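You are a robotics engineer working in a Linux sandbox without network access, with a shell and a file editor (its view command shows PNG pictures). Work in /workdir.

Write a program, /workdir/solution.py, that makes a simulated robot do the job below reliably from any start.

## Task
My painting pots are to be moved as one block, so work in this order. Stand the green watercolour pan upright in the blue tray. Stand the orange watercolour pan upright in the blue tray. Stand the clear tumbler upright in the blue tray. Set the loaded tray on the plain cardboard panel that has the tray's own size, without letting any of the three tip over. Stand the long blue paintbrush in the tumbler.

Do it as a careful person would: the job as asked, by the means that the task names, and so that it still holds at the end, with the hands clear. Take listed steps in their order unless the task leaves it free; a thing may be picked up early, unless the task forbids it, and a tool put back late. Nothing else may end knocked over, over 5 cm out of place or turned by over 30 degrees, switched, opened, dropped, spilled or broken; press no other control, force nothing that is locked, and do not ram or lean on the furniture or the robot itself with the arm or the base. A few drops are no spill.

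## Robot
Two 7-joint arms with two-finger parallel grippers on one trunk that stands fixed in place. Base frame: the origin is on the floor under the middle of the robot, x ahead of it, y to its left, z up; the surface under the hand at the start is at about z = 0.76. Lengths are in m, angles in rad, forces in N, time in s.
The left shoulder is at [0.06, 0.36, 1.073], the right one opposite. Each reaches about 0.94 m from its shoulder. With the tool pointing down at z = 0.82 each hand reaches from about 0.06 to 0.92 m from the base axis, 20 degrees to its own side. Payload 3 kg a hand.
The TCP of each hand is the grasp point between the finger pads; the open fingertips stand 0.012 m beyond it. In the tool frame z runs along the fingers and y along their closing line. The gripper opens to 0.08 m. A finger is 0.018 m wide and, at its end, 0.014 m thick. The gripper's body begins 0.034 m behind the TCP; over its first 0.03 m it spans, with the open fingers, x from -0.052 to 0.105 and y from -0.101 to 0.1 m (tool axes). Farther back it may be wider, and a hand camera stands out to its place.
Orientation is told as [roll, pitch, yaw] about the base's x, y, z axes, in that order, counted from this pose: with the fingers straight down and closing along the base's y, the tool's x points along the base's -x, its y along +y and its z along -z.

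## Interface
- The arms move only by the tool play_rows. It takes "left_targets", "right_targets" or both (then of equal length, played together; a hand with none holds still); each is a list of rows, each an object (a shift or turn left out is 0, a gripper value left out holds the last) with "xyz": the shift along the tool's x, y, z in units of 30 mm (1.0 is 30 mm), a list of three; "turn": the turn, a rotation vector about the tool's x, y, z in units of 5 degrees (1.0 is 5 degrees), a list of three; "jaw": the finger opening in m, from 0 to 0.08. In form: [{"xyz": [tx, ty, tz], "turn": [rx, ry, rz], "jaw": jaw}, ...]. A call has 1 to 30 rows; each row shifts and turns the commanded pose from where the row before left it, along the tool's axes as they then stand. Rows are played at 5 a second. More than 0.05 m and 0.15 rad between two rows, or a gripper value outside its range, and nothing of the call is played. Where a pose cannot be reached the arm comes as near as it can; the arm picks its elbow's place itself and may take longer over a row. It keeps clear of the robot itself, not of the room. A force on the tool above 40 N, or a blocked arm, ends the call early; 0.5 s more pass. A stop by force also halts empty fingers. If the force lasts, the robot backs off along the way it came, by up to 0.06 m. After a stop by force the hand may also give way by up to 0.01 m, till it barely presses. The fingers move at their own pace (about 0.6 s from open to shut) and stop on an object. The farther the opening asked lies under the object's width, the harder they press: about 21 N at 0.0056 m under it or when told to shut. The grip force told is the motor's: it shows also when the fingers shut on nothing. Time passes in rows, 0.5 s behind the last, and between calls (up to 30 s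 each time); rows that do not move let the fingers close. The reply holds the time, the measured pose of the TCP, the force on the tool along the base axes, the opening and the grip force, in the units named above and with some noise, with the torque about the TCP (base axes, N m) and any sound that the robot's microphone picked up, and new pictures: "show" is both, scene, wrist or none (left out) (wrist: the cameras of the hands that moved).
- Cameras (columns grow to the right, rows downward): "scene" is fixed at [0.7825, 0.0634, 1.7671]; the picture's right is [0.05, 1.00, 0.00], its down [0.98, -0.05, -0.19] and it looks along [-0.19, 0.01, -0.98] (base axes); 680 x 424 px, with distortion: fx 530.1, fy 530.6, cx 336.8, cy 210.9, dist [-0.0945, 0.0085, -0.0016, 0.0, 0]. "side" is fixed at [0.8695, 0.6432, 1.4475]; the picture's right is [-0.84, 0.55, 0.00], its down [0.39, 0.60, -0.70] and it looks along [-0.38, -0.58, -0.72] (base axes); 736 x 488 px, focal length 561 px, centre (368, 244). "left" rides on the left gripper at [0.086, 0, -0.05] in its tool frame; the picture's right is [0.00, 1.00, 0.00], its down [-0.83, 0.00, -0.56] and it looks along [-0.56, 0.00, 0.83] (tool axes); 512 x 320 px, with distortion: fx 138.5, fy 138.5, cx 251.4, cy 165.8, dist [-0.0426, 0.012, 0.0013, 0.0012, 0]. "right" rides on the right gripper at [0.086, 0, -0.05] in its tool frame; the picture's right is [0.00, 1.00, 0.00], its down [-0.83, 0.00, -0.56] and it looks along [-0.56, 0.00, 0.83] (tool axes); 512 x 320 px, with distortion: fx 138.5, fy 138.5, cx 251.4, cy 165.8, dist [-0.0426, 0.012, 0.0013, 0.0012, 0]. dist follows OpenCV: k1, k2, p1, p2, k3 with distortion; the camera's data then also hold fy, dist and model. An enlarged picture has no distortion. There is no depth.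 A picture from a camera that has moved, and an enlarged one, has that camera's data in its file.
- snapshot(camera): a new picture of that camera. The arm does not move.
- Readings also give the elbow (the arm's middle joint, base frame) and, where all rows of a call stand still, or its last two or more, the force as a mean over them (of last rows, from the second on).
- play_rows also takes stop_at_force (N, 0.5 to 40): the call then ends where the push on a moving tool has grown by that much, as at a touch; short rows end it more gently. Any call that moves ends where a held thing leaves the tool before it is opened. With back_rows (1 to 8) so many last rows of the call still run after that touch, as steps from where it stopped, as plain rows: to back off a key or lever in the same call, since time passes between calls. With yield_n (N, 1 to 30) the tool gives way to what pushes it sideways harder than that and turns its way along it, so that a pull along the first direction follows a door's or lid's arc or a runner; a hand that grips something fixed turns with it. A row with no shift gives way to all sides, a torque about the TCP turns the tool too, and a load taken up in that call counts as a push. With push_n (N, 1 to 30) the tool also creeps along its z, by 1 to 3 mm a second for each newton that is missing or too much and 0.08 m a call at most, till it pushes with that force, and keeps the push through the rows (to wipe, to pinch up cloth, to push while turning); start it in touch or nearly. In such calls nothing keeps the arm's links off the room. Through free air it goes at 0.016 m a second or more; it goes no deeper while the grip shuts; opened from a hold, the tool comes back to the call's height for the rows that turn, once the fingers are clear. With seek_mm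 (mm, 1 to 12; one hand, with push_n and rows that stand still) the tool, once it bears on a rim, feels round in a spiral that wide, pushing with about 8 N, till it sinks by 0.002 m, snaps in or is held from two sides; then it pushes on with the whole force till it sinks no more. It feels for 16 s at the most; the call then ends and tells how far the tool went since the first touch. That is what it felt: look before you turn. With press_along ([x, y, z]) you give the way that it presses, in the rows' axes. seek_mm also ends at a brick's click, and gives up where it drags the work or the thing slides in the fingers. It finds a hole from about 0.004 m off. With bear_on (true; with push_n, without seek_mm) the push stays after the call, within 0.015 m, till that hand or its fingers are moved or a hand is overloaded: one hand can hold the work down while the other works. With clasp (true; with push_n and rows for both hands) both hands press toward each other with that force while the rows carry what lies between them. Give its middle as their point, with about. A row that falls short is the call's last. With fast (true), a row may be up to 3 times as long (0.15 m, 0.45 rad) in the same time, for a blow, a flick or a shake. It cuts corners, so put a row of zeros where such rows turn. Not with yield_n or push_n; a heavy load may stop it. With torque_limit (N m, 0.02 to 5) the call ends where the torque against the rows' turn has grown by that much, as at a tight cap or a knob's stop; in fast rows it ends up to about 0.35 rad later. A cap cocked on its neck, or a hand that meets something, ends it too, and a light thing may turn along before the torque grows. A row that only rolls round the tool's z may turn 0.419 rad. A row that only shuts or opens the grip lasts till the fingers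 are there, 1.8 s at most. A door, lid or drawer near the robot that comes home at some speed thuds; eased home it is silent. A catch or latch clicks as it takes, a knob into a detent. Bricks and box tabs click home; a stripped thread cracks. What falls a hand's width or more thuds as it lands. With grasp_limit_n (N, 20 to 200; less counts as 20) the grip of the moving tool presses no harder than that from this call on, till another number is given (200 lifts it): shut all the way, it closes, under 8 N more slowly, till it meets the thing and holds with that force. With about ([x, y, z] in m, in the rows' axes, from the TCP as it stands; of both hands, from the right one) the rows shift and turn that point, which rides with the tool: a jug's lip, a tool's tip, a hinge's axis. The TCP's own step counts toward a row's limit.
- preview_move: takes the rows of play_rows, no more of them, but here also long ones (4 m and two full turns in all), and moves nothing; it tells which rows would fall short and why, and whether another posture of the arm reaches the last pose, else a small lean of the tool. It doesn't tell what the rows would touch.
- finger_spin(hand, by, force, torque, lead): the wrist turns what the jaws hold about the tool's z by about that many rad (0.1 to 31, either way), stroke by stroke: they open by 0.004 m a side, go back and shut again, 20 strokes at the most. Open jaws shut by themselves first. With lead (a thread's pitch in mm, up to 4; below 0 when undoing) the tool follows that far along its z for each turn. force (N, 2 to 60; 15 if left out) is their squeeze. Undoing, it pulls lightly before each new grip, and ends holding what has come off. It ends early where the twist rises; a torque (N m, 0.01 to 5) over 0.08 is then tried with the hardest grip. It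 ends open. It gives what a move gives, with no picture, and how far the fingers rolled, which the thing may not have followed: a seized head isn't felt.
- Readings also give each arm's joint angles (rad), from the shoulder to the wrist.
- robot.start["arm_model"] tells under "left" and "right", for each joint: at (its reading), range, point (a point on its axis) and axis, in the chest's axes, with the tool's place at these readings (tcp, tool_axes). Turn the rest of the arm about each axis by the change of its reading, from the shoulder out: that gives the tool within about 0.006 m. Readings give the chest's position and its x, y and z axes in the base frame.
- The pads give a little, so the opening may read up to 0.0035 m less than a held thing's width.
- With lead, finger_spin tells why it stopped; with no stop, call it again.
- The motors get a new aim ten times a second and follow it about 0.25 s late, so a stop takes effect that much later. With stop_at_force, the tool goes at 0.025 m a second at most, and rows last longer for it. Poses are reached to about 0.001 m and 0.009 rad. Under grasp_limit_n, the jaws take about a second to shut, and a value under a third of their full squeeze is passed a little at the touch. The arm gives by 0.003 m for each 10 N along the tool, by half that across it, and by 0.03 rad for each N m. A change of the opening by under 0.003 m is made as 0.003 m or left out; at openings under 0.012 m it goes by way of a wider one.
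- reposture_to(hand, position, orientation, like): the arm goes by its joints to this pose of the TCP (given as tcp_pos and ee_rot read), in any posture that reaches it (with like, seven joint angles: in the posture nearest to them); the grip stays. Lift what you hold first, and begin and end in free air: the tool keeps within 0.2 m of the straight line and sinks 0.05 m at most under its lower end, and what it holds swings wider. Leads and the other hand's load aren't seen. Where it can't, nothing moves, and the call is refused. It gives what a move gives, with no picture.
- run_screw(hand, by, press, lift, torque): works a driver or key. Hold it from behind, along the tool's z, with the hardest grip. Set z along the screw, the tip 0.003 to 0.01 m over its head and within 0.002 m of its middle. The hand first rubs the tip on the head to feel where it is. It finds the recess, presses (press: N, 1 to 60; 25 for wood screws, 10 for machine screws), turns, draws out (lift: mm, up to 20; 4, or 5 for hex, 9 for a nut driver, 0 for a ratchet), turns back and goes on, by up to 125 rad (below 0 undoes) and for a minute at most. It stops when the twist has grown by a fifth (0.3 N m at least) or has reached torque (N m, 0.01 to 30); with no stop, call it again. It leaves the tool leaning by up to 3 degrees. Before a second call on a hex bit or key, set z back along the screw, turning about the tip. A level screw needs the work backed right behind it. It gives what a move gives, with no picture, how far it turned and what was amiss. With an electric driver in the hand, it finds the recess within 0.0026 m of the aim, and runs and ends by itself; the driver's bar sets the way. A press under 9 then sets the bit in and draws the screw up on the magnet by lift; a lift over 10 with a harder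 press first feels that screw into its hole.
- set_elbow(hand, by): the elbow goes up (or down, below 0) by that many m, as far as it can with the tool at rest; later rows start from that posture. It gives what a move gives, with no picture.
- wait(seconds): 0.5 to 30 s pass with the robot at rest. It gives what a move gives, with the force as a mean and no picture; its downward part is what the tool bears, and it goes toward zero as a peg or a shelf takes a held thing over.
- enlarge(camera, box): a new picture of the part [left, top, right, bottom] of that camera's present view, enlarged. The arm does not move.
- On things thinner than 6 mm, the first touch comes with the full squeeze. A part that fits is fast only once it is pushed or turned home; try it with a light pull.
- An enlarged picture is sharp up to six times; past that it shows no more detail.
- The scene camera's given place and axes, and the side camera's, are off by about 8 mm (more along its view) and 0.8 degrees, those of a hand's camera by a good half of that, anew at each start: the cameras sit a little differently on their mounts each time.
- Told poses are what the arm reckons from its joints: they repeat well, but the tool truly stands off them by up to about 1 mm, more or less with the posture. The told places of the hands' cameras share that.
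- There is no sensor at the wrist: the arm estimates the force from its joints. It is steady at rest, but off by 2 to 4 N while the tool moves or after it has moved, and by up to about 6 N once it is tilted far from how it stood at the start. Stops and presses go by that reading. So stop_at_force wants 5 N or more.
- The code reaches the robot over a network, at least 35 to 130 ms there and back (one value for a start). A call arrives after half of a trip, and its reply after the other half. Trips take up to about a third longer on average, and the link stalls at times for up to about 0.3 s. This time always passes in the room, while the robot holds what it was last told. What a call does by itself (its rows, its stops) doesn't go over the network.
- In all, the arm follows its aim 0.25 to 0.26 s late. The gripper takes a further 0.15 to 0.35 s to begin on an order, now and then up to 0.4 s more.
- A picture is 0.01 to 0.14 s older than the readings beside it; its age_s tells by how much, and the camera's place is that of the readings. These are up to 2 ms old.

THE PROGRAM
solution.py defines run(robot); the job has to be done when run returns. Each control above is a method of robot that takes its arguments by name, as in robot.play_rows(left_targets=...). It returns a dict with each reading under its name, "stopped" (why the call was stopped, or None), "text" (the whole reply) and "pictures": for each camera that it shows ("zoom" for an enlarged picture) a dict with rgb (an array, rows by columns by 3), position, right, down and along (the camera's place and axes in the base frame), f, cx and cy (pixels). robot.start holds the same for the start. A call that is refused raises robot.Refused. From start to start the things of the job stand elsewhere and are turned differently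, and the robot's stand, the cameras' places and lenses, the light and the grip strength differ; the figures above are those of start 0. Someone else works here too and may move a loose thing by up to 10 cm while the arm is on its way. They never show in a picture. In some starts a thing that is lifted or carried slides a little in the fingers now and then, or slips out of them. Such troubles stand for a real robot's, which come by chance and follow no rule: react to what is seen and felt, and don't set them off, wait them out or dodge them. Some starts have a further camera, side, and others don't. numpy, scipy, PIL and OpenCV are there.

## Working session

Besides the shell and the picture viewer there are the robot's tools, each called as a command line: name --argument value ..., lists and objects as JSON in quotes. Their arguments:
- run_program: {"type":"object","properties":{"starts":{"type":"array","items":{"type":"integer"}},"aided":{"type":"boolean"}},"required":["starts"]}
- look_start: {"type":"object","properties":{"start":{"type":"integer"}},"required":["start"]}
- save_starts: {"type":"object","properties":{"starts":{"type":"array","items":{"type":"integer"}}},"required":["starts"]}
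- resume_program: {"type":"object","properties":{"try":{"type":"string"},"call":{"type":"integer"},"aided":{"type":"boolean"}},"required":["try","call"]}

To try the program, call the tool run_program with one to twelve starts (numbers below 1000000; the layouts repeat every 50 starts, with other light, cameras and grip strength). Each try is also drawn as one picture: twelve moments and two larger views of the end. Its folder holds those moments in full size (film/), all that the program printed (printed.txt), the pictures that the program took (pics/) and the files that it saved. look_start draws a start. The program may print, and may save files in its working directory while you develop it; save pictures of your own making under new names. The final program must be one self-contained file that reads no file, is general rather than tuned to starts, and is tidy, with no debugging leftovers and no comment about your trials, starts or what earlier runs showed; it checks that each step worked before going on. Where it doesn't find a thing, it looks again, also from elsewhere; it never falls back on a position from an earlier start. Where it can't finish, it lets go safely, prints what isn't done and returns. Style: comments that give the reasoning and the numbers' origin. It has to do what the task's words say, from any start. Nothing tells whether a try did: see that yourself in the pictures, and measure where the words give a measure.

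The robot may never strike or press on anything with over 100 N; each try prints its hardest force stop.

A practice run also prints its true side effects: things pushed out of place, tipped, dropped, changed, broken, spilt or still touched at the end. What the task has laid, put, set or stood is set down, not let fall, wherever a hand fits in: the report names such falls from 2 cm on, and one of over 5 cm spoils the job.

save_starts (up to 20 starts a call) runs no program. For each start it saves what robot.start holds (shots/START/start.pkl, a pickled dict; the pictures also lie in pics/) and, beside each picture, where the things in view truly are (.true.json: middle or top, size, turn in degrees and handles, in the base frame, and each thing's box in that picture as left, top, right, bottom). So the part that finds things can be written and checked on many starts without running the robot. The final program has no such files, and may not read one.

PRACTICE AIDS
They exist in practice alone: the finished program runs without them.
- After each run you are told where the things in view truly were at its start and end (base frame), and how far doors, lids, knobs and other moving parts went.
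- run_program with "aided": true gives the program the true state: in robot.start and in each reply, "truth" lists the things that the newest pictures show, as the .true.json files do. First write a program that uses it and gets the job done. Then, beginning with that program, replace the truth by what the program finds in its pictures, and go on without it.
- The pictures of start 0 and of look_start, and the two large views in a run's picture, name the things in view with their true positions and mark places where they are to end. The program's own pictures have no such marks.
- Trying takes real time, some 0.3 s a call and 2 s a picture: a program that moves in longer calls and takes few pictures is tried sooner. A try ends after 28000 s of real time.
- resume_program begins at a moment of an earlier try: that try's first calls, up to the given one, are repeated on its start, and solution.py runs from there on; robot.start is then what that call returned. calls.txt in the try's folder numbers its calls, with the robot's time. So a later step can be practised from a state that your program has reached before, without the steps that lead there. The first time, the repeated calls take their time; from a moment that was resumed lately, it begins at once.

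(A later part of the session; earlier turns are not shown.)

```bash
cd /workdir; cat src/30_model.py
```

```text
# ----------------------------------------------------------------------------------------------
# What the arms reach and what the hands touch
# ----------------------------------------------------------------------------------------------

TOOL_DOWN = np.diag([-1.0, 1.0, -1.0])
SIDE = {"left": 1.0, "right": -1.0}


class Grip:
    """A pose of the tool with its closing line level. The yaw isn't wrapped, so that it also tells
    how far the wrist is wound. A tilt above 0 lifts the hand's camera."""

    def __init__(self, pos, yaw, tilt=0.0):
        self.pos, self.yaw, self.tilt = np.array(pos, float), float(yaw), float(tilt)
        self.pose = Pose(pos, about_z(yaw) @ TOOL_DOWN @ about_y(tilt))

    @classmethod
    def nearest(cls, pose, yaw):
        """The grip nearest to a pose of the tool, wound like the given yaw."""
        closing = pose.axes[:, 1]
        yaw += wrap(np.arctan2(-closing[0], closing[1]) - yaw)
        fingers = pose.axes[:, 2] @ about_z(yaw)
        return cls(pose.pos, yaw, np.arctan2(-fingers[0], -fingers[2]))

    def shifted(self, by):
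        return Grip(self.pos + by, self.yaw, self.tilt)

    def backed(self, distance):
        return self.shifted(-distance * self.pose.axes[:, 2])

    def at_height(self, z):
        return self.shifted((z - self.pos[2]) * UP)

    def raised_to(self, z):
        return self.at_height(max(z, self.pos[2]))

    def toward(self, other, share):
        return Grip(self.pos + share * (other.pos - self.pos), self.yaw + share * (other.yaw - self.yaw),
                    self.tilt + share * (other.tilt - self.tilt))


def strain(hand, grip):
    """How hard a grip is for the arm with its elbow up: about 0 when easy, inf when out of reach.
    The lengths and ranges are those of robot.start["arm_model"]."""
    upper, fore, fore_offset, wrist_offset, tool_length = 0.327, 0.393, 0.212, 0.088, 0.207
    x, y, z = grip.pose.axes.T
    flange = grip.pos - tool_length * z - [0.06, 0.36 * SIDE[hand], 1.073]
    forearm = flange
    for _ in range(5):
        outward = unit(forearm - z * (forearm @ z))
        wrist = flange - wrist_offset * outward
        span = np.linalg.norm(wrist)
        dip = fore_offset + np.arccos(min((span ** 2 + fore ** 2 - upper ** 2) / (2 * span * fore), 1.0))
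        line = wrist / span
        forearm = np.cos(dip) * line - np.sin(dip) * unit(UP - line * line[2])
    bend = np.arccos(np.clip(forearm @ z, -1, 1))
    rough = grip.yaw - np.arctan2(flange[1], flange[0])
    roll = SIDE[hand] * (rough + wrap(np.arctan2(-outward @ y, -outward @ x) - rough))
    spare_reach = upper + fore - span
    spare_roll = min(roll + 3.648, 2.077 - roll)
    if spare_reach < 0.011 or spare_roll < 0.15 or span < 0.3 or bend > 2.6:
        return np.inf
    # A forearm in line with the tool makes the wrist swing about, so that counts as well.
    return (ramp(-spare_reach, -0.05, -0.011) + ramp(-spare_roll, -0.6, -0.15)
            + 2 * ramp(-bend, -0.55, -0.15))


def windings(hand, grip):
    """The same pose with the wrist wound either way, as far as the arm reaches it, with its strain."""
    yaws = (wrap(grip.yaw) + turns * 2 * np.pi for turns in (-1, 0, 1))
    grips = [Grip(grip.pos, yaw, grip.tilt) for yaw in yaws if -4.9 < yaw * SIDE[hand] < 2.6]
    return [(effort, each) for each in grips if (effort := strain(hand, each)) < np.inf]


def box(x, y, z):
    return np.mean([x, y, z], 1), np.ptp([x, y, z], axis=1) / 2


# The hand's parts in the tool's axes, measured in side views: the body (narrower at its end), the
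# block opposite the camera, the camera, its stalk, and the wrist.
HAND_BODY = [box((-0.018, 0.018), (-0.101, 0.101), (-0.045, -0.034)),
             box((-0.022, 0.022), (-0.103, 0.103), (-0.125, -0.045)),
             box((-0.053, -0.02), (-0.018, 0.018), (-0.085, -0.043)),
             box((0.072, 0.107), (-0.016, 0.016), (-0.085, -0.047)),
             box((0.02, 0.08), (-0.008, 0.008), (-0.098, -0.066)),
             box((-0.06, 0.06), (-0.09, 0.09), (-0.25, -0.11))]


def finger_boxes(opening):
    """A finger is 0.014 thick at the pad and grows outward from there to 0.026."""
    steps = ((0.009, 0.015, (-0.009, 0.012)), (0.0095, 0.021, (-0.016, -0.009)), (0.011, 0.027, (-0.034, -0.016)))
    return [box((-half, half), (side * opening / 2, side * (opening / 2 + thick)), z)
            for half, thick, z in steps for side in (-1, 1)]


def distance_to(boxes, pose, points):
    if not len(points):
        return 1.0
    centres, halves = np.swapaxes(boxes, 0, 1)
    return box_distance(pose.inverse()(points)[:, None] - centres, halves).min()


def surface_points(name):
    """Points on the parts of a thing that a hand could meet, in the thing's frame."""
    if name in PANS:
        rings = [(r, PAN_HEIGHT) for r in (PAN_RADIUS, 0.011)] + [(PAN_RADIUS, 0.009), (PAN_RADIUS, 0.0)]
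        return np.vstack([circle(r, z, 28) for r, z in rings])
    if name == "tumbler":
        # It counts as wide as its rim all the way down, since the fingers have to get past that.
        return np.vstack([circle(TUMBLER_RADIUS, z, 40) for z in np.linspace(0, TUMBLER_HEIGHT, 7)])
    if name == "tray":
        edges = ((0, TRAY_HEIGHT), (TRAY_WALL, TRAY_HEIGHT), (0, 0.0))
        return np.vstack([rectangle(np.subtract(TRAY_HALF, inset), 0.002, z)[0] for inset, z in edges])
    if name == "brush":
        x = np.linspace(-BRUSH_HALF, BRUSH_HALF, 30)[:, None] * [1.0, 0, 0]
        return np.vstack([x + [0, side * BRUSH_RADIUS, z] for side in (-1, 1) for z in (0, 2 * BRUSH_RADIUS)])
    return np.empty((0, 3))


SURFACES = {name: surface_points(name) for name in THINGS}


def solids(things):
    """Boxes that stand for the things which can't be seen through: a pan is three crossed ones."""
    pan = [box((-x, x), (-y, y), (0, PAN_HEIGHT)) for x, y in ((0.022, 0.01), (0.018, 0.018), (0.01, 0.022))]
    x, y = TRAY_HALF
    tray = [box((-x, x), (-y, y), (0, TRAY_FLOOR))]
    for side in (-1, 1):
        tray += [box((side * x, side * (x - TRAY_WALL)), (-y, y), (0, TRAY_HEIGHT)),
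                 box((-x, x), (side * y, side * (y - TRAY_WALL)), (0, TRAY_HEIGHT))]
    return {name: (pose, pan if name in PANS else tray) for name, pose in things.items() if name in PANS + ("tray",)}


def cloud(things, without=()):
    return np.vstack([np.empty((0, 3))] + [pose(SURFACES[name]) for name, pose in things.items()
                                           if name not in without])


def room(grip, opening, others, own):
    """The room that the hand has at a grip; nothing overhangs, so it has as much on its way down. The
    body, which comes down on things, is held to 4 mm more than the fingers, which slide past them."""
    near = others[np.linalg.norm(others - grip.pos, axis=1) < 0.11]
    return min(distance_to(finger_boxes(opening), grip.pose, near), distance_to(HAND_BODY, grip.pose, own),
               distance_to(HAND_BODY, grip.pose, others) - 0.004)


def lies_in(tray, pose, radius):
    """Whether a round thing at this pose is within the tray's walls."""
    return box_distance(tray.inverse()(pose.pos)[:2], TRAY_HALF) < -0.7 * radius


def radius_of(pot):
    return PAN_RADIUS if pot in PANS else TUMBLER_FOOT_RADIUS + 0.001


def contents(things):
    tray = things.get("tray")
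    return [pot for pot in POTS if tray and pot in things and lies_in(tray, things[pot], radius_of(pot))]


def after_move(things, name, pose):
    """The things' poses once one has been moved; what stands in the tray goes with it."""
    moved = dict(things, **{name: pose})
    if name == "tray":
        moved.update({pot: pose @ things["tray"].inverse() @ things[pot] for pot in contents(things)})
    return moved


# ----------------------------------------------------------------------------------------------
# Planning: where the pots stand in the tray, and which hand takes a thing how
# ----------------------------------------------------------------------------------------------

# Openings for going round a thing and for letting it go, and the widths read while it is held.
JAWS = {"pan": (0.066, 0.049, (0.038, 0.047)), "tumbler": (0.08, 0.08, (0.056, 0.068)),
        "tray": (0.014, 0.014, (0.0012, 0.007)), "brush": (0.03, 0.03, (0.004, 0.013))}
PAN_GRASP_Z = 0.019        # fingertips 7 mm above the pan's foot, so they stay off the tray's floor
TUMBLER_GRASP_Z = 0.066    # leaves the body 15 mm above the rim
PINCH_Z = 0.022            # the whole pad on the tray's wall, the fingertips 3 mm off its floor
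PINCH_TILT = 0.42          # leans the body off the tumbler and lifts the camera over its rim
PINCH_GAP = 0.045          # from the tumbler's middle to the pinch, along the tray, at that tilt
BRUSH_GRASP_X = 0.014      # at its balance point, so that its weight doesn't turn it in the fingers
BRUSH_GRASP_Z = 0.0138     # fingertips 2 mm above the table
BRUSH_TIP = np.array([-BRUSH_HALF, 0, BRUSH_RADIUS])    # the handle's end, in the brush's frame
# Leans, each with the tip's distance from the tumbler's axis: as the brush is let go, which leaves
# 8 mm to the rim and 11 mm to the wall, and as it then comes to rest against both.
BRUSH_LET_GO, BRUSH_AT_REST = (np.radians(25), 0.015), (np.radians(35), 0.026)
LEAST_ROOM = 0.0005


def jaws(name):
    return JAWS["pan" if name in PANS else name]


def layout_gaps(slots, closing, pinch, done):
    """All gaps in a loaded tray that is pinched by its wall at -y with the tumbler toward +x: between
    pots and walls, round the fingers as they set each pan down, and round the pinching finger."""
    inner = np.subtract(TRAY_HALF, TRAY_WALL)
    finger = np.array([pinch + 0.001, 0.0105 - inner[1]])
    gaps = [slots["tumbler"][0] - pinch - PINCH_GAP + 0.0035]
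    for pot in POTS:
        gaps.append(box_distance(slots[pot] - finger, (0.012, 0.0105))
                    - (PAN_RADIUS if pot in PANS else TUMBLER_RADIUS))
        if pot not in done:
            gaps += [*(inner - radius_of(pot) - slots[pot]), *(inner - radius_of(pot) + slots[pot])]
    for a, b in itertools.combinations(POTS, 2):
        if a not in done or b not in done:
            gaps.append(np.linalg.norm(slots[a] - slots[b]) - radius_of(a) - radius_of(b) + 0.001 * (b == "tumbler"))
    half = np.array([jaws(PANS[0])[1] / 2 + 0.015, 0.009])
    for pan, other, angle in zip(PANS, PANS[::-1], closing):
        if pan not in done:
            axes = about_z(angle)[:2, :2]
            corners = slots[pan] + (half * [[1, 1], [1, -1], [-1, 1], [-1, -1]]) @ axes.T
            gaps += [*(inner - corners).ravel(), *(inner + corners).ravel()]
            if other in done or pan == PANS[1]:
                gaps.append(box_distance((slots[other] - slots[pan]) @ axes, half) - PAN_RADIUS)
    return np.array(gaps)


def best_layout(standing, guess):
    """Places for the missing pots that make the smallest gap as wide as can be. `standing` has the
    places of the others. Returns that gap, all places, and the pinch's place along the tray."""
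    def unpack(mm):
        slots = {pot: standing.get(pot, mm[2 * i:2 * i + 2] / 1000) for i, pot in enumerate(POTS)}
        return slots, mm[6:8] / 30, mm[8] / 1000

    # A pinch nearer to the tumbler twists less, which is worth a little of the gap.
    result = minimize(lambda mm: -mm[9] - 0.02 * mm[8], np.append(guess, 0.0), method="SLSQP",
                      constraints={"type": "ineq",
                                   "fun": lambda mm: 1000 * layout_gaps(*unpack(mm), standing) - mm[9]},
                      bounds=[(None, None)] * 8 + [(-50, 20), (None, 4.0)], options={"maxiter": 60, "ftol": 1e-3})
    slots, closing, pinch = unpack(result.x)
    return layout_gaps(slots, closing, pinch, standing).min(), slots, pinch


@functools.lru_cache(maxsize=None)
def layouts(standing):
    """The ways to fill the tray, given ((pot, x, y), ...) of what stands in it, in the tray's frame.
    Each is (cost, places, pinch), the pinch as (place along the tray, tumbler's end, wall's side).

    The tray is too wide for the jaws, so it is pinched by a long wall, as near to the tumbler's
    weight as the hand's body allows. The guesses (in mm) are the roomiest packing for that, with
    3.5 mm all round, and the next best: both pans side by side, and the pinch beyond them."""
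    middle, end, beside = (-6, 21, 85), (-46, -4, 47), (-29, 21, 94)
    found = []
    for (a, b, tumbler, pinch), along, across in itertools.product(
            [(middle, end, (37, -12), -7), (end, middle, (37, -12), -7),
             (beside, (-7, -21, 90), (37, 12), -45), ((-7, -21, 90), beside, (37, 12), -45)], (1, -1), (1, -1)):
        mirror = np.array([along, across])
        gap, slots, pinch = best_layout({pot: mirror * [x, y] for pot, x, y in standing},
                                        [*a[:2], *b[:2], *tumbler, a[2], b[2], pinch])
        if gap > -0.001:
            cost = 1000 * max(0.003 - gap, 0) + 100 * (slots["tumbler"][0] - pinch - PINCH_GAP)
            found.append((cost, {pot: mirror * slot for pot, slot in slots.items()}, (along * pinch, along, -across)))
    return sorted(found, key=cost_of)


def pinch_at(tray, x, end, side, tilt=PINCH_TILT):
    """The grip on the tray's long wall at that side, with the hand's camera toward that end."""
    return Grip(tray([x, side * (TRAY_HALF[1] - TRAY_WALL / 2), PINCH_Z]), tray.yaw + np.pi * (end > 0), tilt)


def grasps(name, things, tilts):
    """The grips by which a thing can be taken where it is, each with a cost."""
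    pose = things[name]
    if name in POTS:
        height = PAN_GRASP_Z if name in PANS else TUMBLER_GRASP_Z
        return [(4 * abs(tilt), Grip(pose.pos + height * UP, yaw, tilt))
                for tilt in tilts for yaw in pose.yaw + np.radians(np.arange(0, 360, 12))]
    if name == "brush":
        return [(4 * abs(tilt), Grip(pose([BRUSH_GRASP_X, 0, BRUSH_GRASP_Z + 0.008 * abs(tilt)]), pose.yaw + turn, tilt))
                for turn in (np.pi, 0.0) for tilt in tilts]
    # Rough weights in kg, from the things' sizes: only the balance point matters.
    weights = {"tray": 0.06, "tumbler": 0.2, PANS[0]: 0.03, PANS[1]: 0.03}
    load = with_load("tray", things)
    balance = np.average([pose.inverse()(things[each].pos)[0] for each in load], weights=[weights[each] for each in load])
    tilts = (PINCH_TILT,) if "tumbler" in load else tilts
    return [(60 * abs(x - balance) + abs(tilt), pinch_at(pose, x, end, side, tilt))
            for x in np.arange(-0.051, 0.052, 0.003) for end in (1, -1) for side in (1, -1) for tilt in tilts]


def tightness(gap, wanted):
    return np.inf if gap < LEAST_ROOM else 3 * max(1 - gap / wanted, 0.0)


Transfer = collections.namedtuple("Transfer", "cost hand pick place goal")


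def opening_for(name, things):
    """How wide the jaws go round a thing: no wider than for letting go if it stands in the tray."""
    wide, narrow, _ = jaws(name)
    return narrow if name in contents(things) else wide


def usable(name, things, options, hands):
    """Those of the (cost, grip) options that a hand reaches and has room for, as (cost, hand, grip)."""
    opening = opening_for(name, things)
    wanted = 0.003 if name == "tray" or name in contents(things) else 0.012
    others = cloud(things, [name])
    others = others[np.linalg.norm(others - things[name].pos, axis=1) < 0.22]
    own = things[name](SURFACES[name])
    found = []
    for cost, grip in options:
        reached = [(hand, effort, each) for hand in hands for effort, each in windings(hand, grip)
                   if strain(hand, each.raised_to(TRAVEL_Z)) < np.inf]
        if reached:
            cost += tightness(room(grip, opening, others, own), wanted)
            found += [(cost + effort, hand, each) for hand, effort, each in reached if cost < np.inf]
    return sorted(found, key=cost_of)


def placings(name, things, goal, hand, grip):
    """How a hand that holds a thing by that grip can set it down at the goal: (cost, grip)."""
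    there = after_move(things, name, goal)
    if name in POTS:
        # A round thing may be turned on the way.
        options = grasps(name, there, [grip.tilt])
    else:
        options = [(0.0, Grip.nearest(goal @ things[name].inverse() @ grip.pose, grip.yaw))]
    # Over the tumbler the hand's camera has to be on top, where it sees both ferrule and tumbler.
    return [(cost, place) for cost, _, place in usable(name, there, options, [hand])
            if place.tilt > 0 or not is_standing(goal)]


def is_standing(brush):
    return brush.tilt > 0.5


def route(pick, place, goal):
    """Grips that stand for the hand's way from the pick on."""
    if is_standing(goal):
        stations = [place.shifted(by) for by in brush_approach(goal)] + [place, place.backed(0.08)]
    else:
        stations = [place.shifted(0.03 * UP), place]
    return [pick.shifted(0.03 * UP).toward(stations[0], k / 6) for k in range(6)] + stations


def transfers(name, things, goals, options=None):
    """The ways to bring a thing to any of the goal poses with one hand, the best first. The hand
    points straight down unless only a tilted one gets there."""
    found = []
    for tilts in ((0.0,), (-0.3, 0.3)):
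        picks = usable(name, things, options or grasps(name, things, tilts), HANDS)
        for goal in goals:
            known = {}
            for cost, hand, pick in picks if name in POTS else picks[:16]:
                key = (hand, pick.tilt) if name in POTS else pick
                if key not in known:
                    known[key] = placings(name, things, goal, hand, pick)
                for more, place in known[key]:
                    turn = place.yaw - pick.yaw
                    end = Pose.level(goal.pos, things[name].yaw + turn) if name in POTS else goal
                    if pick.tilt or place.tilt:
                        # A tilted hand swings its wrist out as it turns.
                        more += max(strain(hand, grip) for grip in route(pick, place, goal))
                    if more < np.inf:
                        found.append(Transfer(cost + more + 0.25 * abs(turn), hand, pick, place, end))
        if found or options:
            break
    return sorted(found, key=cost_of)


def least_cost(ways):
    return ways[0].cost if ways else np.inf


def panel_goals(panel):
    return [Pose.level(panel.pos + PANEL_HEIGHT * UP, panel.yaw + turn) for turn in (0, np.pi)]


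def slot_pose(tray, slot):
    return Pose.level(tray([*slot, TRAY_FLOOR]), tray.yaw)


def standing_brush(tumbler, direction, lean, offset):
    """The brush leaning that way, with its handle's end 2 mm over the tumbler's floor at the far side."""
    axes = about_z(direction) @ about_y(lean - np.pi / 2)
    tip = tumbler.pos + about_z(direction) @ [-offset, 0, TUMBLER_FLOOR + 0.002]
    return Pose(tip - axes @ BRUSH_TIP, axes)


def brush_goals(tumbler):
    return [standing_brush(tumbler, direction, *BRUSH_LET_GO) for direction in np.radians(np.arange(0, 360, 15))]


def brush_approach(goal):
    """The brush's stations on the way to its goal, as shifts from it: short of the tumbler, where the
    camera sees that whole; with the tip 25 mm over the middle of its mouth; and 15 mm inside."""
    lean = unit(goal.axes[:, 0] * [1, 1, 0])
    over = BRUSH_LET_GO[1] * lean + (TUMBLER_HEIGHT - TUMBLER_FLOOR + 0.023) * UP
    return over - 0.15 * lean, over, over - 0.04 * UP


def loading_plan(things, staying):
    """The best (cost, places) with which all pots but the staying ones can be brought in and the
    tray then be carried to the panel; the cost is inf if there's no way from where things are."""
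    tray = things["tray"]
    standing = tuple((pot, *np.round(tray.inverse()(things[pot].pos)[:2], 4)) for pot in staying)
    missing = [pot for pot in POTS if pot not in staying]
    best = np.inf, None
    for cost, slots, pinch in layouts(standing):
        loaded = dict(things, **{pot: slot_pose(tray, slots[pot]) for pot in missing})
        stages = [("tray", loaded, panel_goals(things["panel"]), [(0.0, pinch_at(tray, *pinch))])]
        state = things
        for pot in missing:
            free = all(np.linalg.norm(state[other].pos - loaded[pot].pos) > radius_of(other) + radius_of(pot) - 0.002
                       for other in POTS if other != pot)
            stages.append((pot, state, [loaded[pot]] if free else [], None))
            state = dict(state, **{pot: loaded[pot]})
        for name, state, goals, options in stages:
            if cost < best[0]:
                cost += least_cost(transfers(name, state, goals, options))
        if cost < best[0]:
            best = cost, slots
    return best


def carry_lift(name):
    """A tumbler that slips has to fall clear of the fingers (they reach 31 mm down it), or they would
    drag it over. A pan clears the tray's wall. The tray is kept lowest, since nothing in it may tip."""
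    return {"tumbler": 0.042, "tray": 0.016, "brush": 0.025}.get(name, 0.038)


def with_load(name, things):
    return [name] + (contents(things) if name == "tray" else [])


def carrying_way(name, things, clutter, held, start, end):
    """Grips that carry a thing, `held` so in the tool's frame, from start to above the end. They go no
    higher than it takes to pass over everything: should the thing slip, it hasn't far to fall."""
    load = with_load(name, things)
    own = things[name].inverse()(np.vstack([things[each](SURFACES[each]) for each in load]))
    shape = [box(*zip(own.min(0), own.max(0)))]
    others = np.vstack([cloud(things, load), clutter])
    hand = HAND_BODY + finger_boxes(jaws(name)[2][1])
    # The brush's tip swings by 2 mm for each degree that it turns in the fingers.
    spare = 0.022 if name == "brush" else 0.007
    count = 2 + int(np.linalg.norm(end.pos - start.pos) / 0.015 + abs(end.yaw - start.yaw) / 0.1
                    + abs(end.tilt - start.tilt) / 0.1)
    way = [start.toward(end, share) for share in np.linspace(0, 1, count)]
    # Heights count from where the thing's lowest point would touch the table.
    grounds = [grip.pos[2] + TABLE_Z - (grip.pose @ held)(own)[:, 2].min() for grip in way]
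    lifts, lift = [], max(carry_lift(name), start.pos[2] - grounds[0] - 0.002)
    for grip, ground in zip(way, grounds):
        near = others[np.linalg.norm(others[:, :2] - grip.pos[:2], axis=1) < 0.25]
        while lift < 0.15:
            at = grip.at_height(ground + lift).pose
            if distance_to(hand, at, near) > 0.007 and distance_to(shape, at @ held, near) > spare:
                break
            lift += 0.002
        lifts.append(lift)
    lifts[-1] = max(lift, end.pos[2] - grounds[-1])
    # The climb begins early, by at most 12 mm from one grip to the next.
    lifts = [max(lifts[k] - 0.012 * max(k - i - 1, 0) for k in range(i, count)) for i in range(count)]
    return [grip.at_height(ground + lift) for grip, ground, lift in zip(way, grounds, lifts)]


def free_spots(name, things, floor, bare):
    """Poses on bare table with 0.02 m to spare all round, those near to the thing and the middle first."""
    others = cloud(things, with_load(name, things))
    others = np.vstack([others, things["panel"](SURFACES["tray"])])
    free = bare & (cKDTree(others[:, :2]).query(floor[..., :2])[0] > 0.005)
    spare = cv2.distanceTransform(np.pad(free.astype(np.uint8), 1), cv2.DIST_L2, 5)[1:-1, 1:-1] * 0.005
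    period = SHAPES[name].period
    spots = []
    for yaw in np.arange(0, period, np.pi / 6) if period else [0.0]:
        shape = SURFACES[name] @ about_z(yaw).T
        for middle in floor[::6, ::6][spare[::6, ::6] > 0.02]:
            cells = np.round((middle + shape - floor[0, 0])[:, :2] / 0.005).astype(int)
            if spare[tuple(np.clip(cells, 0, np.subtract(spare.shape, 1)).T)].min() > 0.02:
                spots.append(Pose.level(middle, yaw))
    return sorted(spots, key=lambda spot: np.linalg.norm(spot.pos[:2] - [0.58, 0.0])
                  + 0.5 * np.linalg.norm(spot.pos - things[name].pos))
```

```bash
cd /workdir; cat src/40_robot.py src/10_camera.py
```

```text
# ----------------------------------------------------------------------------------------------
# Moving and looking
# ----------------------------------------------------------------------------------------------

# Mean shift and turn per row. A move starts and ends softly, so its peak is 1.5 times that,
# which still is within a row's limits of 0.05 m and 0.15 rad.
BRISK, STEADY, GENTLE, CREEPING = (0.03, 0.09), (0.018, 0.07), (0.01, 0.04), (0.003, 0.02)
TOUCH_N = 7.0    # the force reading drifts by up to 4 N in a move


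class Arms:
    def __init__(self, robot):
        self.robot = robot
        self.reading = dict(robot.start)

    def call(self, control, **arguments):
        try:
            reply = getattr(self.robot, control)(**arguments)
        except self.robot.Refused as refusal:
            raise Trouble(f"{control} was refused: {refusal}") from None
        self.reading.update(reply)
        return reply

    def tool(self, hand):
        turn = Rotation.from_euler("xyz", self.reading[hand + "_ee_rot"]).as_matrix()
        return Pose(self.reading[hand + "_tcp_pos"], turn @ TOOL_DOWN)

    def grip(self, hand):
        """The tool's pose as a grip. The last joint's angle tells how far the wrist is wound."""
        tool = self.tool(hand)
        bearing = np.arctan2(tool.pos[1] - 0.36 * SIDE[hand], tool.pos[0] - 0.06)
        return Grip.nearest(tool, bearing + SIDE[hand] * self.reading[hand + "_joint angles"][6])

    def gap(self, hand):
        return self.reading[hand + "_finger_gap"]

    def rows(self, hand, grips):
        """The rows that lead from the measured pose through these grips."""
        poses = [self.tool(hand)] + [grip.pose for grip in grips]
        steps = [before.inverse() @ after for before, after in zip(poses, poses[1:])]
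        return [{"xyz": (step.pos / 0.03).tolist(),
                 "turn": (Rotation.from_matrix(step.axes).as_rotvec() / np.radians(5)).tolist()} for step in steps]

    def move(self, hand, way, pace=BRISK, jaw=None, touch=None):
        """Goes through the grips of `way`. Returns why the arm stopped early, or None. With `touch`
        it stops at that force, and goes at 0.025 m/s at most."""
        way = [self.grip(hand)] + list(way)
        lengths = [max(np.linalg.norm(b.pos - a.pos) / pace[0],
                       np.hypot(b.yaw - a.yaw, b.tilt - a.tilt) / pace[1], 1e-6) for a, b in zip(way, way[1:])]
        marks = np.cumsum([0.0] + lengths)
        shares = np.linspace(0, 1, int(marks[-1]) + 2)[1:]
        places = np.interp(marks[-1] * shares ** 2 * (3 - 2 * shares), marks, np.arange(len(way)))
        legs = np.minimum(places.astype(int), len(way) - 2)
        rows = self.rows(hand, [way[leg].toward(way[leg + 1], place - leg) for leg, place in zip(legs, places)])
        if jaw is not None:
            rows[0]["jaw"] = jaw
        guard = {"stop_at_force": touch} if touch else {}
        for first in range(0, len(rows), 30):
            stopped = self.call("play_rows", **{hand + "_targets": rows[first:first + 30]}, **guard)["stopped"]
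            if stopped:
                return stopped
        return None

    def miss(self, hand, grip):
        """How far the tool is from a grip; a turn counts by what it does 0.1 m from the TCP."""
        error = self.tool(hand).inverse() @ grip.pose
        return max(np.linalg.norm(error.pos), 0.1 * Rotation.from_matrix(error.axes).magnitude())

    def go(self, hand, way, pace=BRISK, jaw=None, touch=None, within=0.006):
        """A move that has to get there. What is missing at the end is made up in small steps."""
        stopped = self.move(hand, way, pace, jaw, touch)
        if stopped and touch and len(way) == 1:
            # The force reading's drift may pass for one touch, but hardly for two in a row.
            stopped = self.move(hand, way, GENTLE, touch=touch)
        for _ in range(2):
            if not stopped and within < self.miss(hand, way[-1]) < 0.02:
                stopped = self.move(hand, way[-1:], GENTLE, touch=touch)
        if stopped or self.miss(hand, way[-1]) > max(within, 0.003):
            raise Trouble(f"the {hand} hand didn't get where it was sent ({stopped or 'it fell short'})")

    def set_jaw(self, hand, opening):
        self.call("play_rows", **{hand + "_targets": [{"jaw": opening}]})
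        return self.gap(hand)

    def can_follow(self, hand, way):
        text = self.call("preview_move", **{hand + "_targets": self.rows(hand, way)})["text"]
        return "fall short" not in text


class Eyes:
    """Takes pictures. Each knows what stands in its line of sight: the hand, and the known things."""

    def __init__(self, arms, things):
        self.arms, self.things = arms, things
        pictures = arms.robot.start["pictures"]
        self.mounts = {camera: np.zeros(6) for camera in pictures}
        self.first_tool = {hand: arms.tool(hand) for hand in HANDS}
        self.lens = {hand: arms.tool(hand).inverse()(pictures[hand]["position"]) for hand in HANDS}
        self.first = {camera: self.view(camera, picture) for camera, picture in pictures.items()}
        self.fixed = [camera for camera in pictures if camera not in HANDS]

    def view(self, camera, picture):
        blocking = solids(self.things)
        if camera in HANDS:
            tool = self.arms.tool(camera)
            blocking["hand"] = tool, HAND_BODY[:2] + finger_boxes(self.arms.gap(camera))
            # Camera and tool are one piece. Placing it by the tool makes the arm's own error drop out.
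            picture = dict(picture, position=tool(self.lens[camera]))
        return View(picture, camera, self.mounts[camera], blocking)

    def snapshot(self, camera):
        return self.view(camera, self.arms.call("snapshot", camera=camera)["pictures"][camera])

    def zoom(self, camera, points):
        """A picture enlarged to these points, or None if most of them are out of the camera's sight."""
        whole = self.first[camera]
        if camera in HANDS:
            points = (self.first_tool[camera] @ self.arms.tool(camera).inverse())(points)
        pixels = whole.project(points)
        shown = whole.inside(pixels)
        if shown.mean() < 0.5:
            return None
        full = np.array(whole.rgb.shape[1::-1])
        low, high = pixels[shown].min(0), pixels[shown].max(0)
        share = max(np.max((high - low + 6) / full), 1 / 6)
        if share > 0.7:
            return self.snapshot(camera)
        corner = np.clip((low + high - share * full) / 2, 0, (1 - share) * full)
        frame = [int(edge) for edge in (*corner, *(corner + share * full))]
        return self.view(camera, self.arms.call("enlarge", camera=camera, box=frame)["pictures"]["zoom"])

    def zoom_on(self, camera, name, pose, margin):
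        outline = pose(SHAPES[name].outline(UP)[0])
        return self.zoom(camera, (outline + circle(margin, 0.0, 8)[:, None]).reshape(-1, 3))

# ----------------------------------------------------------------------------------------------
# Cameras
# ----------------------------------------------------------------------------------------------

class View:
    """One picture with its camera. `mount` is that camera's mounting error (shift in m, then turn
    in rad, both in the camera's own axes); it is shared by all pictures of the camera. `solids` has
    the pose and the boxes of whatever may stand in the line of sight, by name."""

    def __init__(self, picture, camera, mount, solids):
        self.camera, self.solids = camera, solids
        self.rgb = np.asarray(picture["rgb"], np.float32)
        self.focal = np.array([picture["f"], picture.get("fy", picture["f"])], float)
        self.centre = np.array([picture["cx"], picture["cy"]], float) + PIXEL_OFFSET
        self.dist = np.array(picture["dist"] if picture.get("dist") is not None else [0.0] * 5, float)
        self.told_pos = np.array(picture["position"], float)
        self.told_axes = np.array([picture["right"], picture["down"], picture["along"]], float)
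        self.set_mount(mount)
        self.maps = {}

    def set_mount(self, mount):
        self.pos = self.told_pos + mount[:3] @ self.told_axes
        self.axes = Rotation.from_rotvec(mount[3:]).as_matrix() @ self.told_axes

    def project(self, points):
        """Pixels of base-frame points; far outside the picture for points the camera can't show."""
        local = (np.asarray(points, float) - self.pos) @ self.axes.T
        depth = np.maximum(local[..., 2], 1e-4)
        x, y = local[..., 0] / depth, local[..., 1] / depth
        r2 = x * x + y * y
        # Beyond the picture's corners the distortion polynomial folds back into the picture.
        corner = np.maximum(np.abs(self.centre), np.abs(self.rgb.shape[1::-1] - self.centre))
        outside = (r2 > 1.5 * np.sum((corner / self.focal) ** 2)) | (local[..., 2] < 1e-3)
        k1, k2, p1, p2, k3 = self.dist
        gain = 1 + r2 * (k1 + r2 * (k2 + r2 * k3))
        bent = np.stack([x * gain + 2 * p1 * x * y + p2 * (r2 + 2 * x * x),
                         y * gain + 2 * p2 * x * y + p1 * (r2 + 2 * y * y)], -1)
        return np.where(outside[..., None], -1e4, self.centre + self.focal * bent)

    def inside(self, pixels, margin=1):
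        height, width = self.rgb.shape[:2]
        u, v = pixels[..., 0], pixels[..., 1]
        return (u >= margin) & (u < width - 1 - margin) & (v >= margin) & (v < height - 1 - margin)

    def sample(self, image, points):
        """Values of an image of this view at base-frame points, and which of them it shows."""
        pixels = self.project(points).astype(np.float32)
        flat = pixels.reshape(-1, pixels.shape[-2], 2)
        values = cv2.remap(image, flat[..., 0], flat[..., 1], cv2.INTER_LINEAR,
                           borderMode=cv2.BORDER_REPLICATE)
        return values.reshape(pixels.shape[:-1] + image.shape[2:]), self.inside(pixels)

    def hides(self, points, ignoring):
        """Which points lie behind a solid, other than the one of that name."""
        hidden = np.zeros(points.shape[:-1], bool)
        for name, (pose, boxes) in self.solids.items():
            eye = pose.inverse()(self.pos)
            rays = pose.inverse()(points) - eye + 1e-12
            for centre, half in boxes if name != ignoring else ():
                first, second = (centre - half - eye) / rays, (centre + half - eye) / rays
                enter, leave = np.minimum(first, second).max(-1), np.maximum(first, second).min(-1)
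                hidden |= (0 < enter) & (enter < np.minimum(leave, 1))
        return hidden

    def footprint(self, points):
        """Metres per pixel at these points, across the line of sight."""
        return np.linalg.norm(np.asarray(points) - self.pos, axis=-1) / self.focal[0]


def grid(x_range, y_range, z, step):
    """Points of a level plane; axis 0 runs along x and axis 1 along y."""
    x, y = np.meshgrid(np.arange(*x_range, step), np.arange(*y_range, step), indexing="ij")
    return np.stack([x, y, np.full_like(x, z)], -1)


def grain_map(view, points):
    """The table's grain, seen from straight above, and where the view shows bare table.
    Only bare table is used: whatever lies on it is higher and would bring parallax."""
    rgb, shown = view.sample(view.rgb, points)
    rays = points - view.pos
    shown &= -rays[..., 2] > 0.5 * np.linalg.norm(rays, axis=-1)
    bare = shown & (view.sample(colour_map(view, "table"), points)[0] > 0.5)
    bare = cv2.erode(bare.astype(np.uint8), np.ones((5, 5), np.uint8)).astype(np.float32)
    light = np.log(rgb.sum(-1) + 20) * bare

    def mean(sigma):
        return cv2.GaussianBlur(light, (0, 0), sigma) / (cv2.GaussianBlur(bare, (0, 0), sigma) + 1e-3)

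    # The band pass drops the sensor's noise and the arms' soft shadows.
    return (mean(1.0) - mean(5.0)) * bare, bare


def match_grain(first, second, reach):
    """Grid cells of patches in the first grain map, and of the same patches in the second."""
    (grain_a, bare_a), (grain_b, bare_b) = first, second
    half, edge = 16, 16 + reach
    cover = cv2.blur(bare_a * bare_b, (2 * half + 1, 2 * half + 1))
    found = []
    for i in range(edge, cover.shape[0] - edge, half):
        for j in range(edge, cover.shape[1] - edge, half):
            if cover[i, j] < 0.8:
                continue
            match = cv2.matchTemplate(grain_b[i - edge:i + edge + 1, j - edge:j + edge + 1],
                                      grain_a[i - half:i + half + 1, j - half:j + half + 1],
                                      cv2.TM_CCOEFF_NORMED)
            a, b = np.unravel_index(match.argmax(), match.shape)
            if match[a, b] > 0.55 and 0 < a < 2 * reach and 0 < b < 2 * reach:
                found.append([i, j, i + a - reach + peak_offset(match[a - 1:a + 2, b]),
                              j + b - reach + peak_offset(match[a, b - 1:b + 2])])
    return np.reshape(found, (-1, 2, 2))


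def peak_offset(three):
    """Where the parabola through three neighbouring values has its top."""
    return 0.5 * (three[0] - three[2]) / min(three[0] - 2 * three[1] + three[2], -1e-9)


def calibrate(views, mounts):
    """Finds the cameras' mounting errors: with the right ones, the same bit of grain lands on the
    same spot of the table in every view. The hands' known poses fix the scale and the place.
    Returns how many patches agree to 1.5 mm for each camera."""
    step = 0.0015
    points = grid(*WORK_AREA, TABLE_Z, step)
    cameras = sorted({view.camera for view in views})
    # The stated errors: 8 mm and 0.8 degrees for fixed cameras, a good half for a hand's.
    spread = np.concatenate([np.repeat([0.008, 0.014], 3) * (0.6 if camera in HANDS else 1.0)
                             for camera in cameras])
    errors = np.concatenate([mounts[camera] for camera in cameras])

    def use(values):
        for view in views:
            view.set_mount(values.reshape(-1, 6)[cameras.index(view.camera)])

    def on_table(view, directions):
        rays = directions @ view.axes
        return view.pos[:2] + rays[:, :2] * (TABLE_Z - view.pos[2]) / rays[:, 2:]

    def gaps(pairs):
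        return [on_table(a, to_a) - on_table(b, to_b) for a, to_a, b, to_b in pairs]

    def residuals(values, pairs):
        use(values)
        return np.concatenate([gap.ravel() / 0.001 for gap in gaps(pairs)] + [values / spread])

    pairs = []
    for reach, tolerance in ((28, 3.0), (10, 1.0), (4, 0.6)):
        maps = [grain_map(view, points) for view in views]
        pairs = []
        for (a, map_a), (b, map_b) in itertools.combinations(zip(views, maps), 2):
            if a.camera in HANDS or b.camera in HANDS:
                cells = match_grain(map_a, map_b, reach)
                spots = points[0, 0] + step * np.pad(cells, ((0, 0), (0, 0), (0, 1)))
                pairs.append((a, (spots[:, 0] - a.pos) @ a.axes.T, b, (spots[:, 1] - b.pos) @ b.axes.T))
        errors = least_squares(residuals, errors, args=(pairs,), x_scale=spread, loss="cauchy",
                               f_scale=tolerance, max_nfev=25).x
        use(errors)
    agreeing = dict.fromkeys(cameras, 0)
    for (a, _, b, _), gap in zip(pairs, gaps(pairs)):
        for camera in {a.camera, b.camera}:
            agreeing[camera] += int(np.sum(np.linalg.norm(gap, axis=1) < 0.0015))
    mounts.update(zip(cameras, errors.reshape(-1, 6)))
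    return agreeing
```

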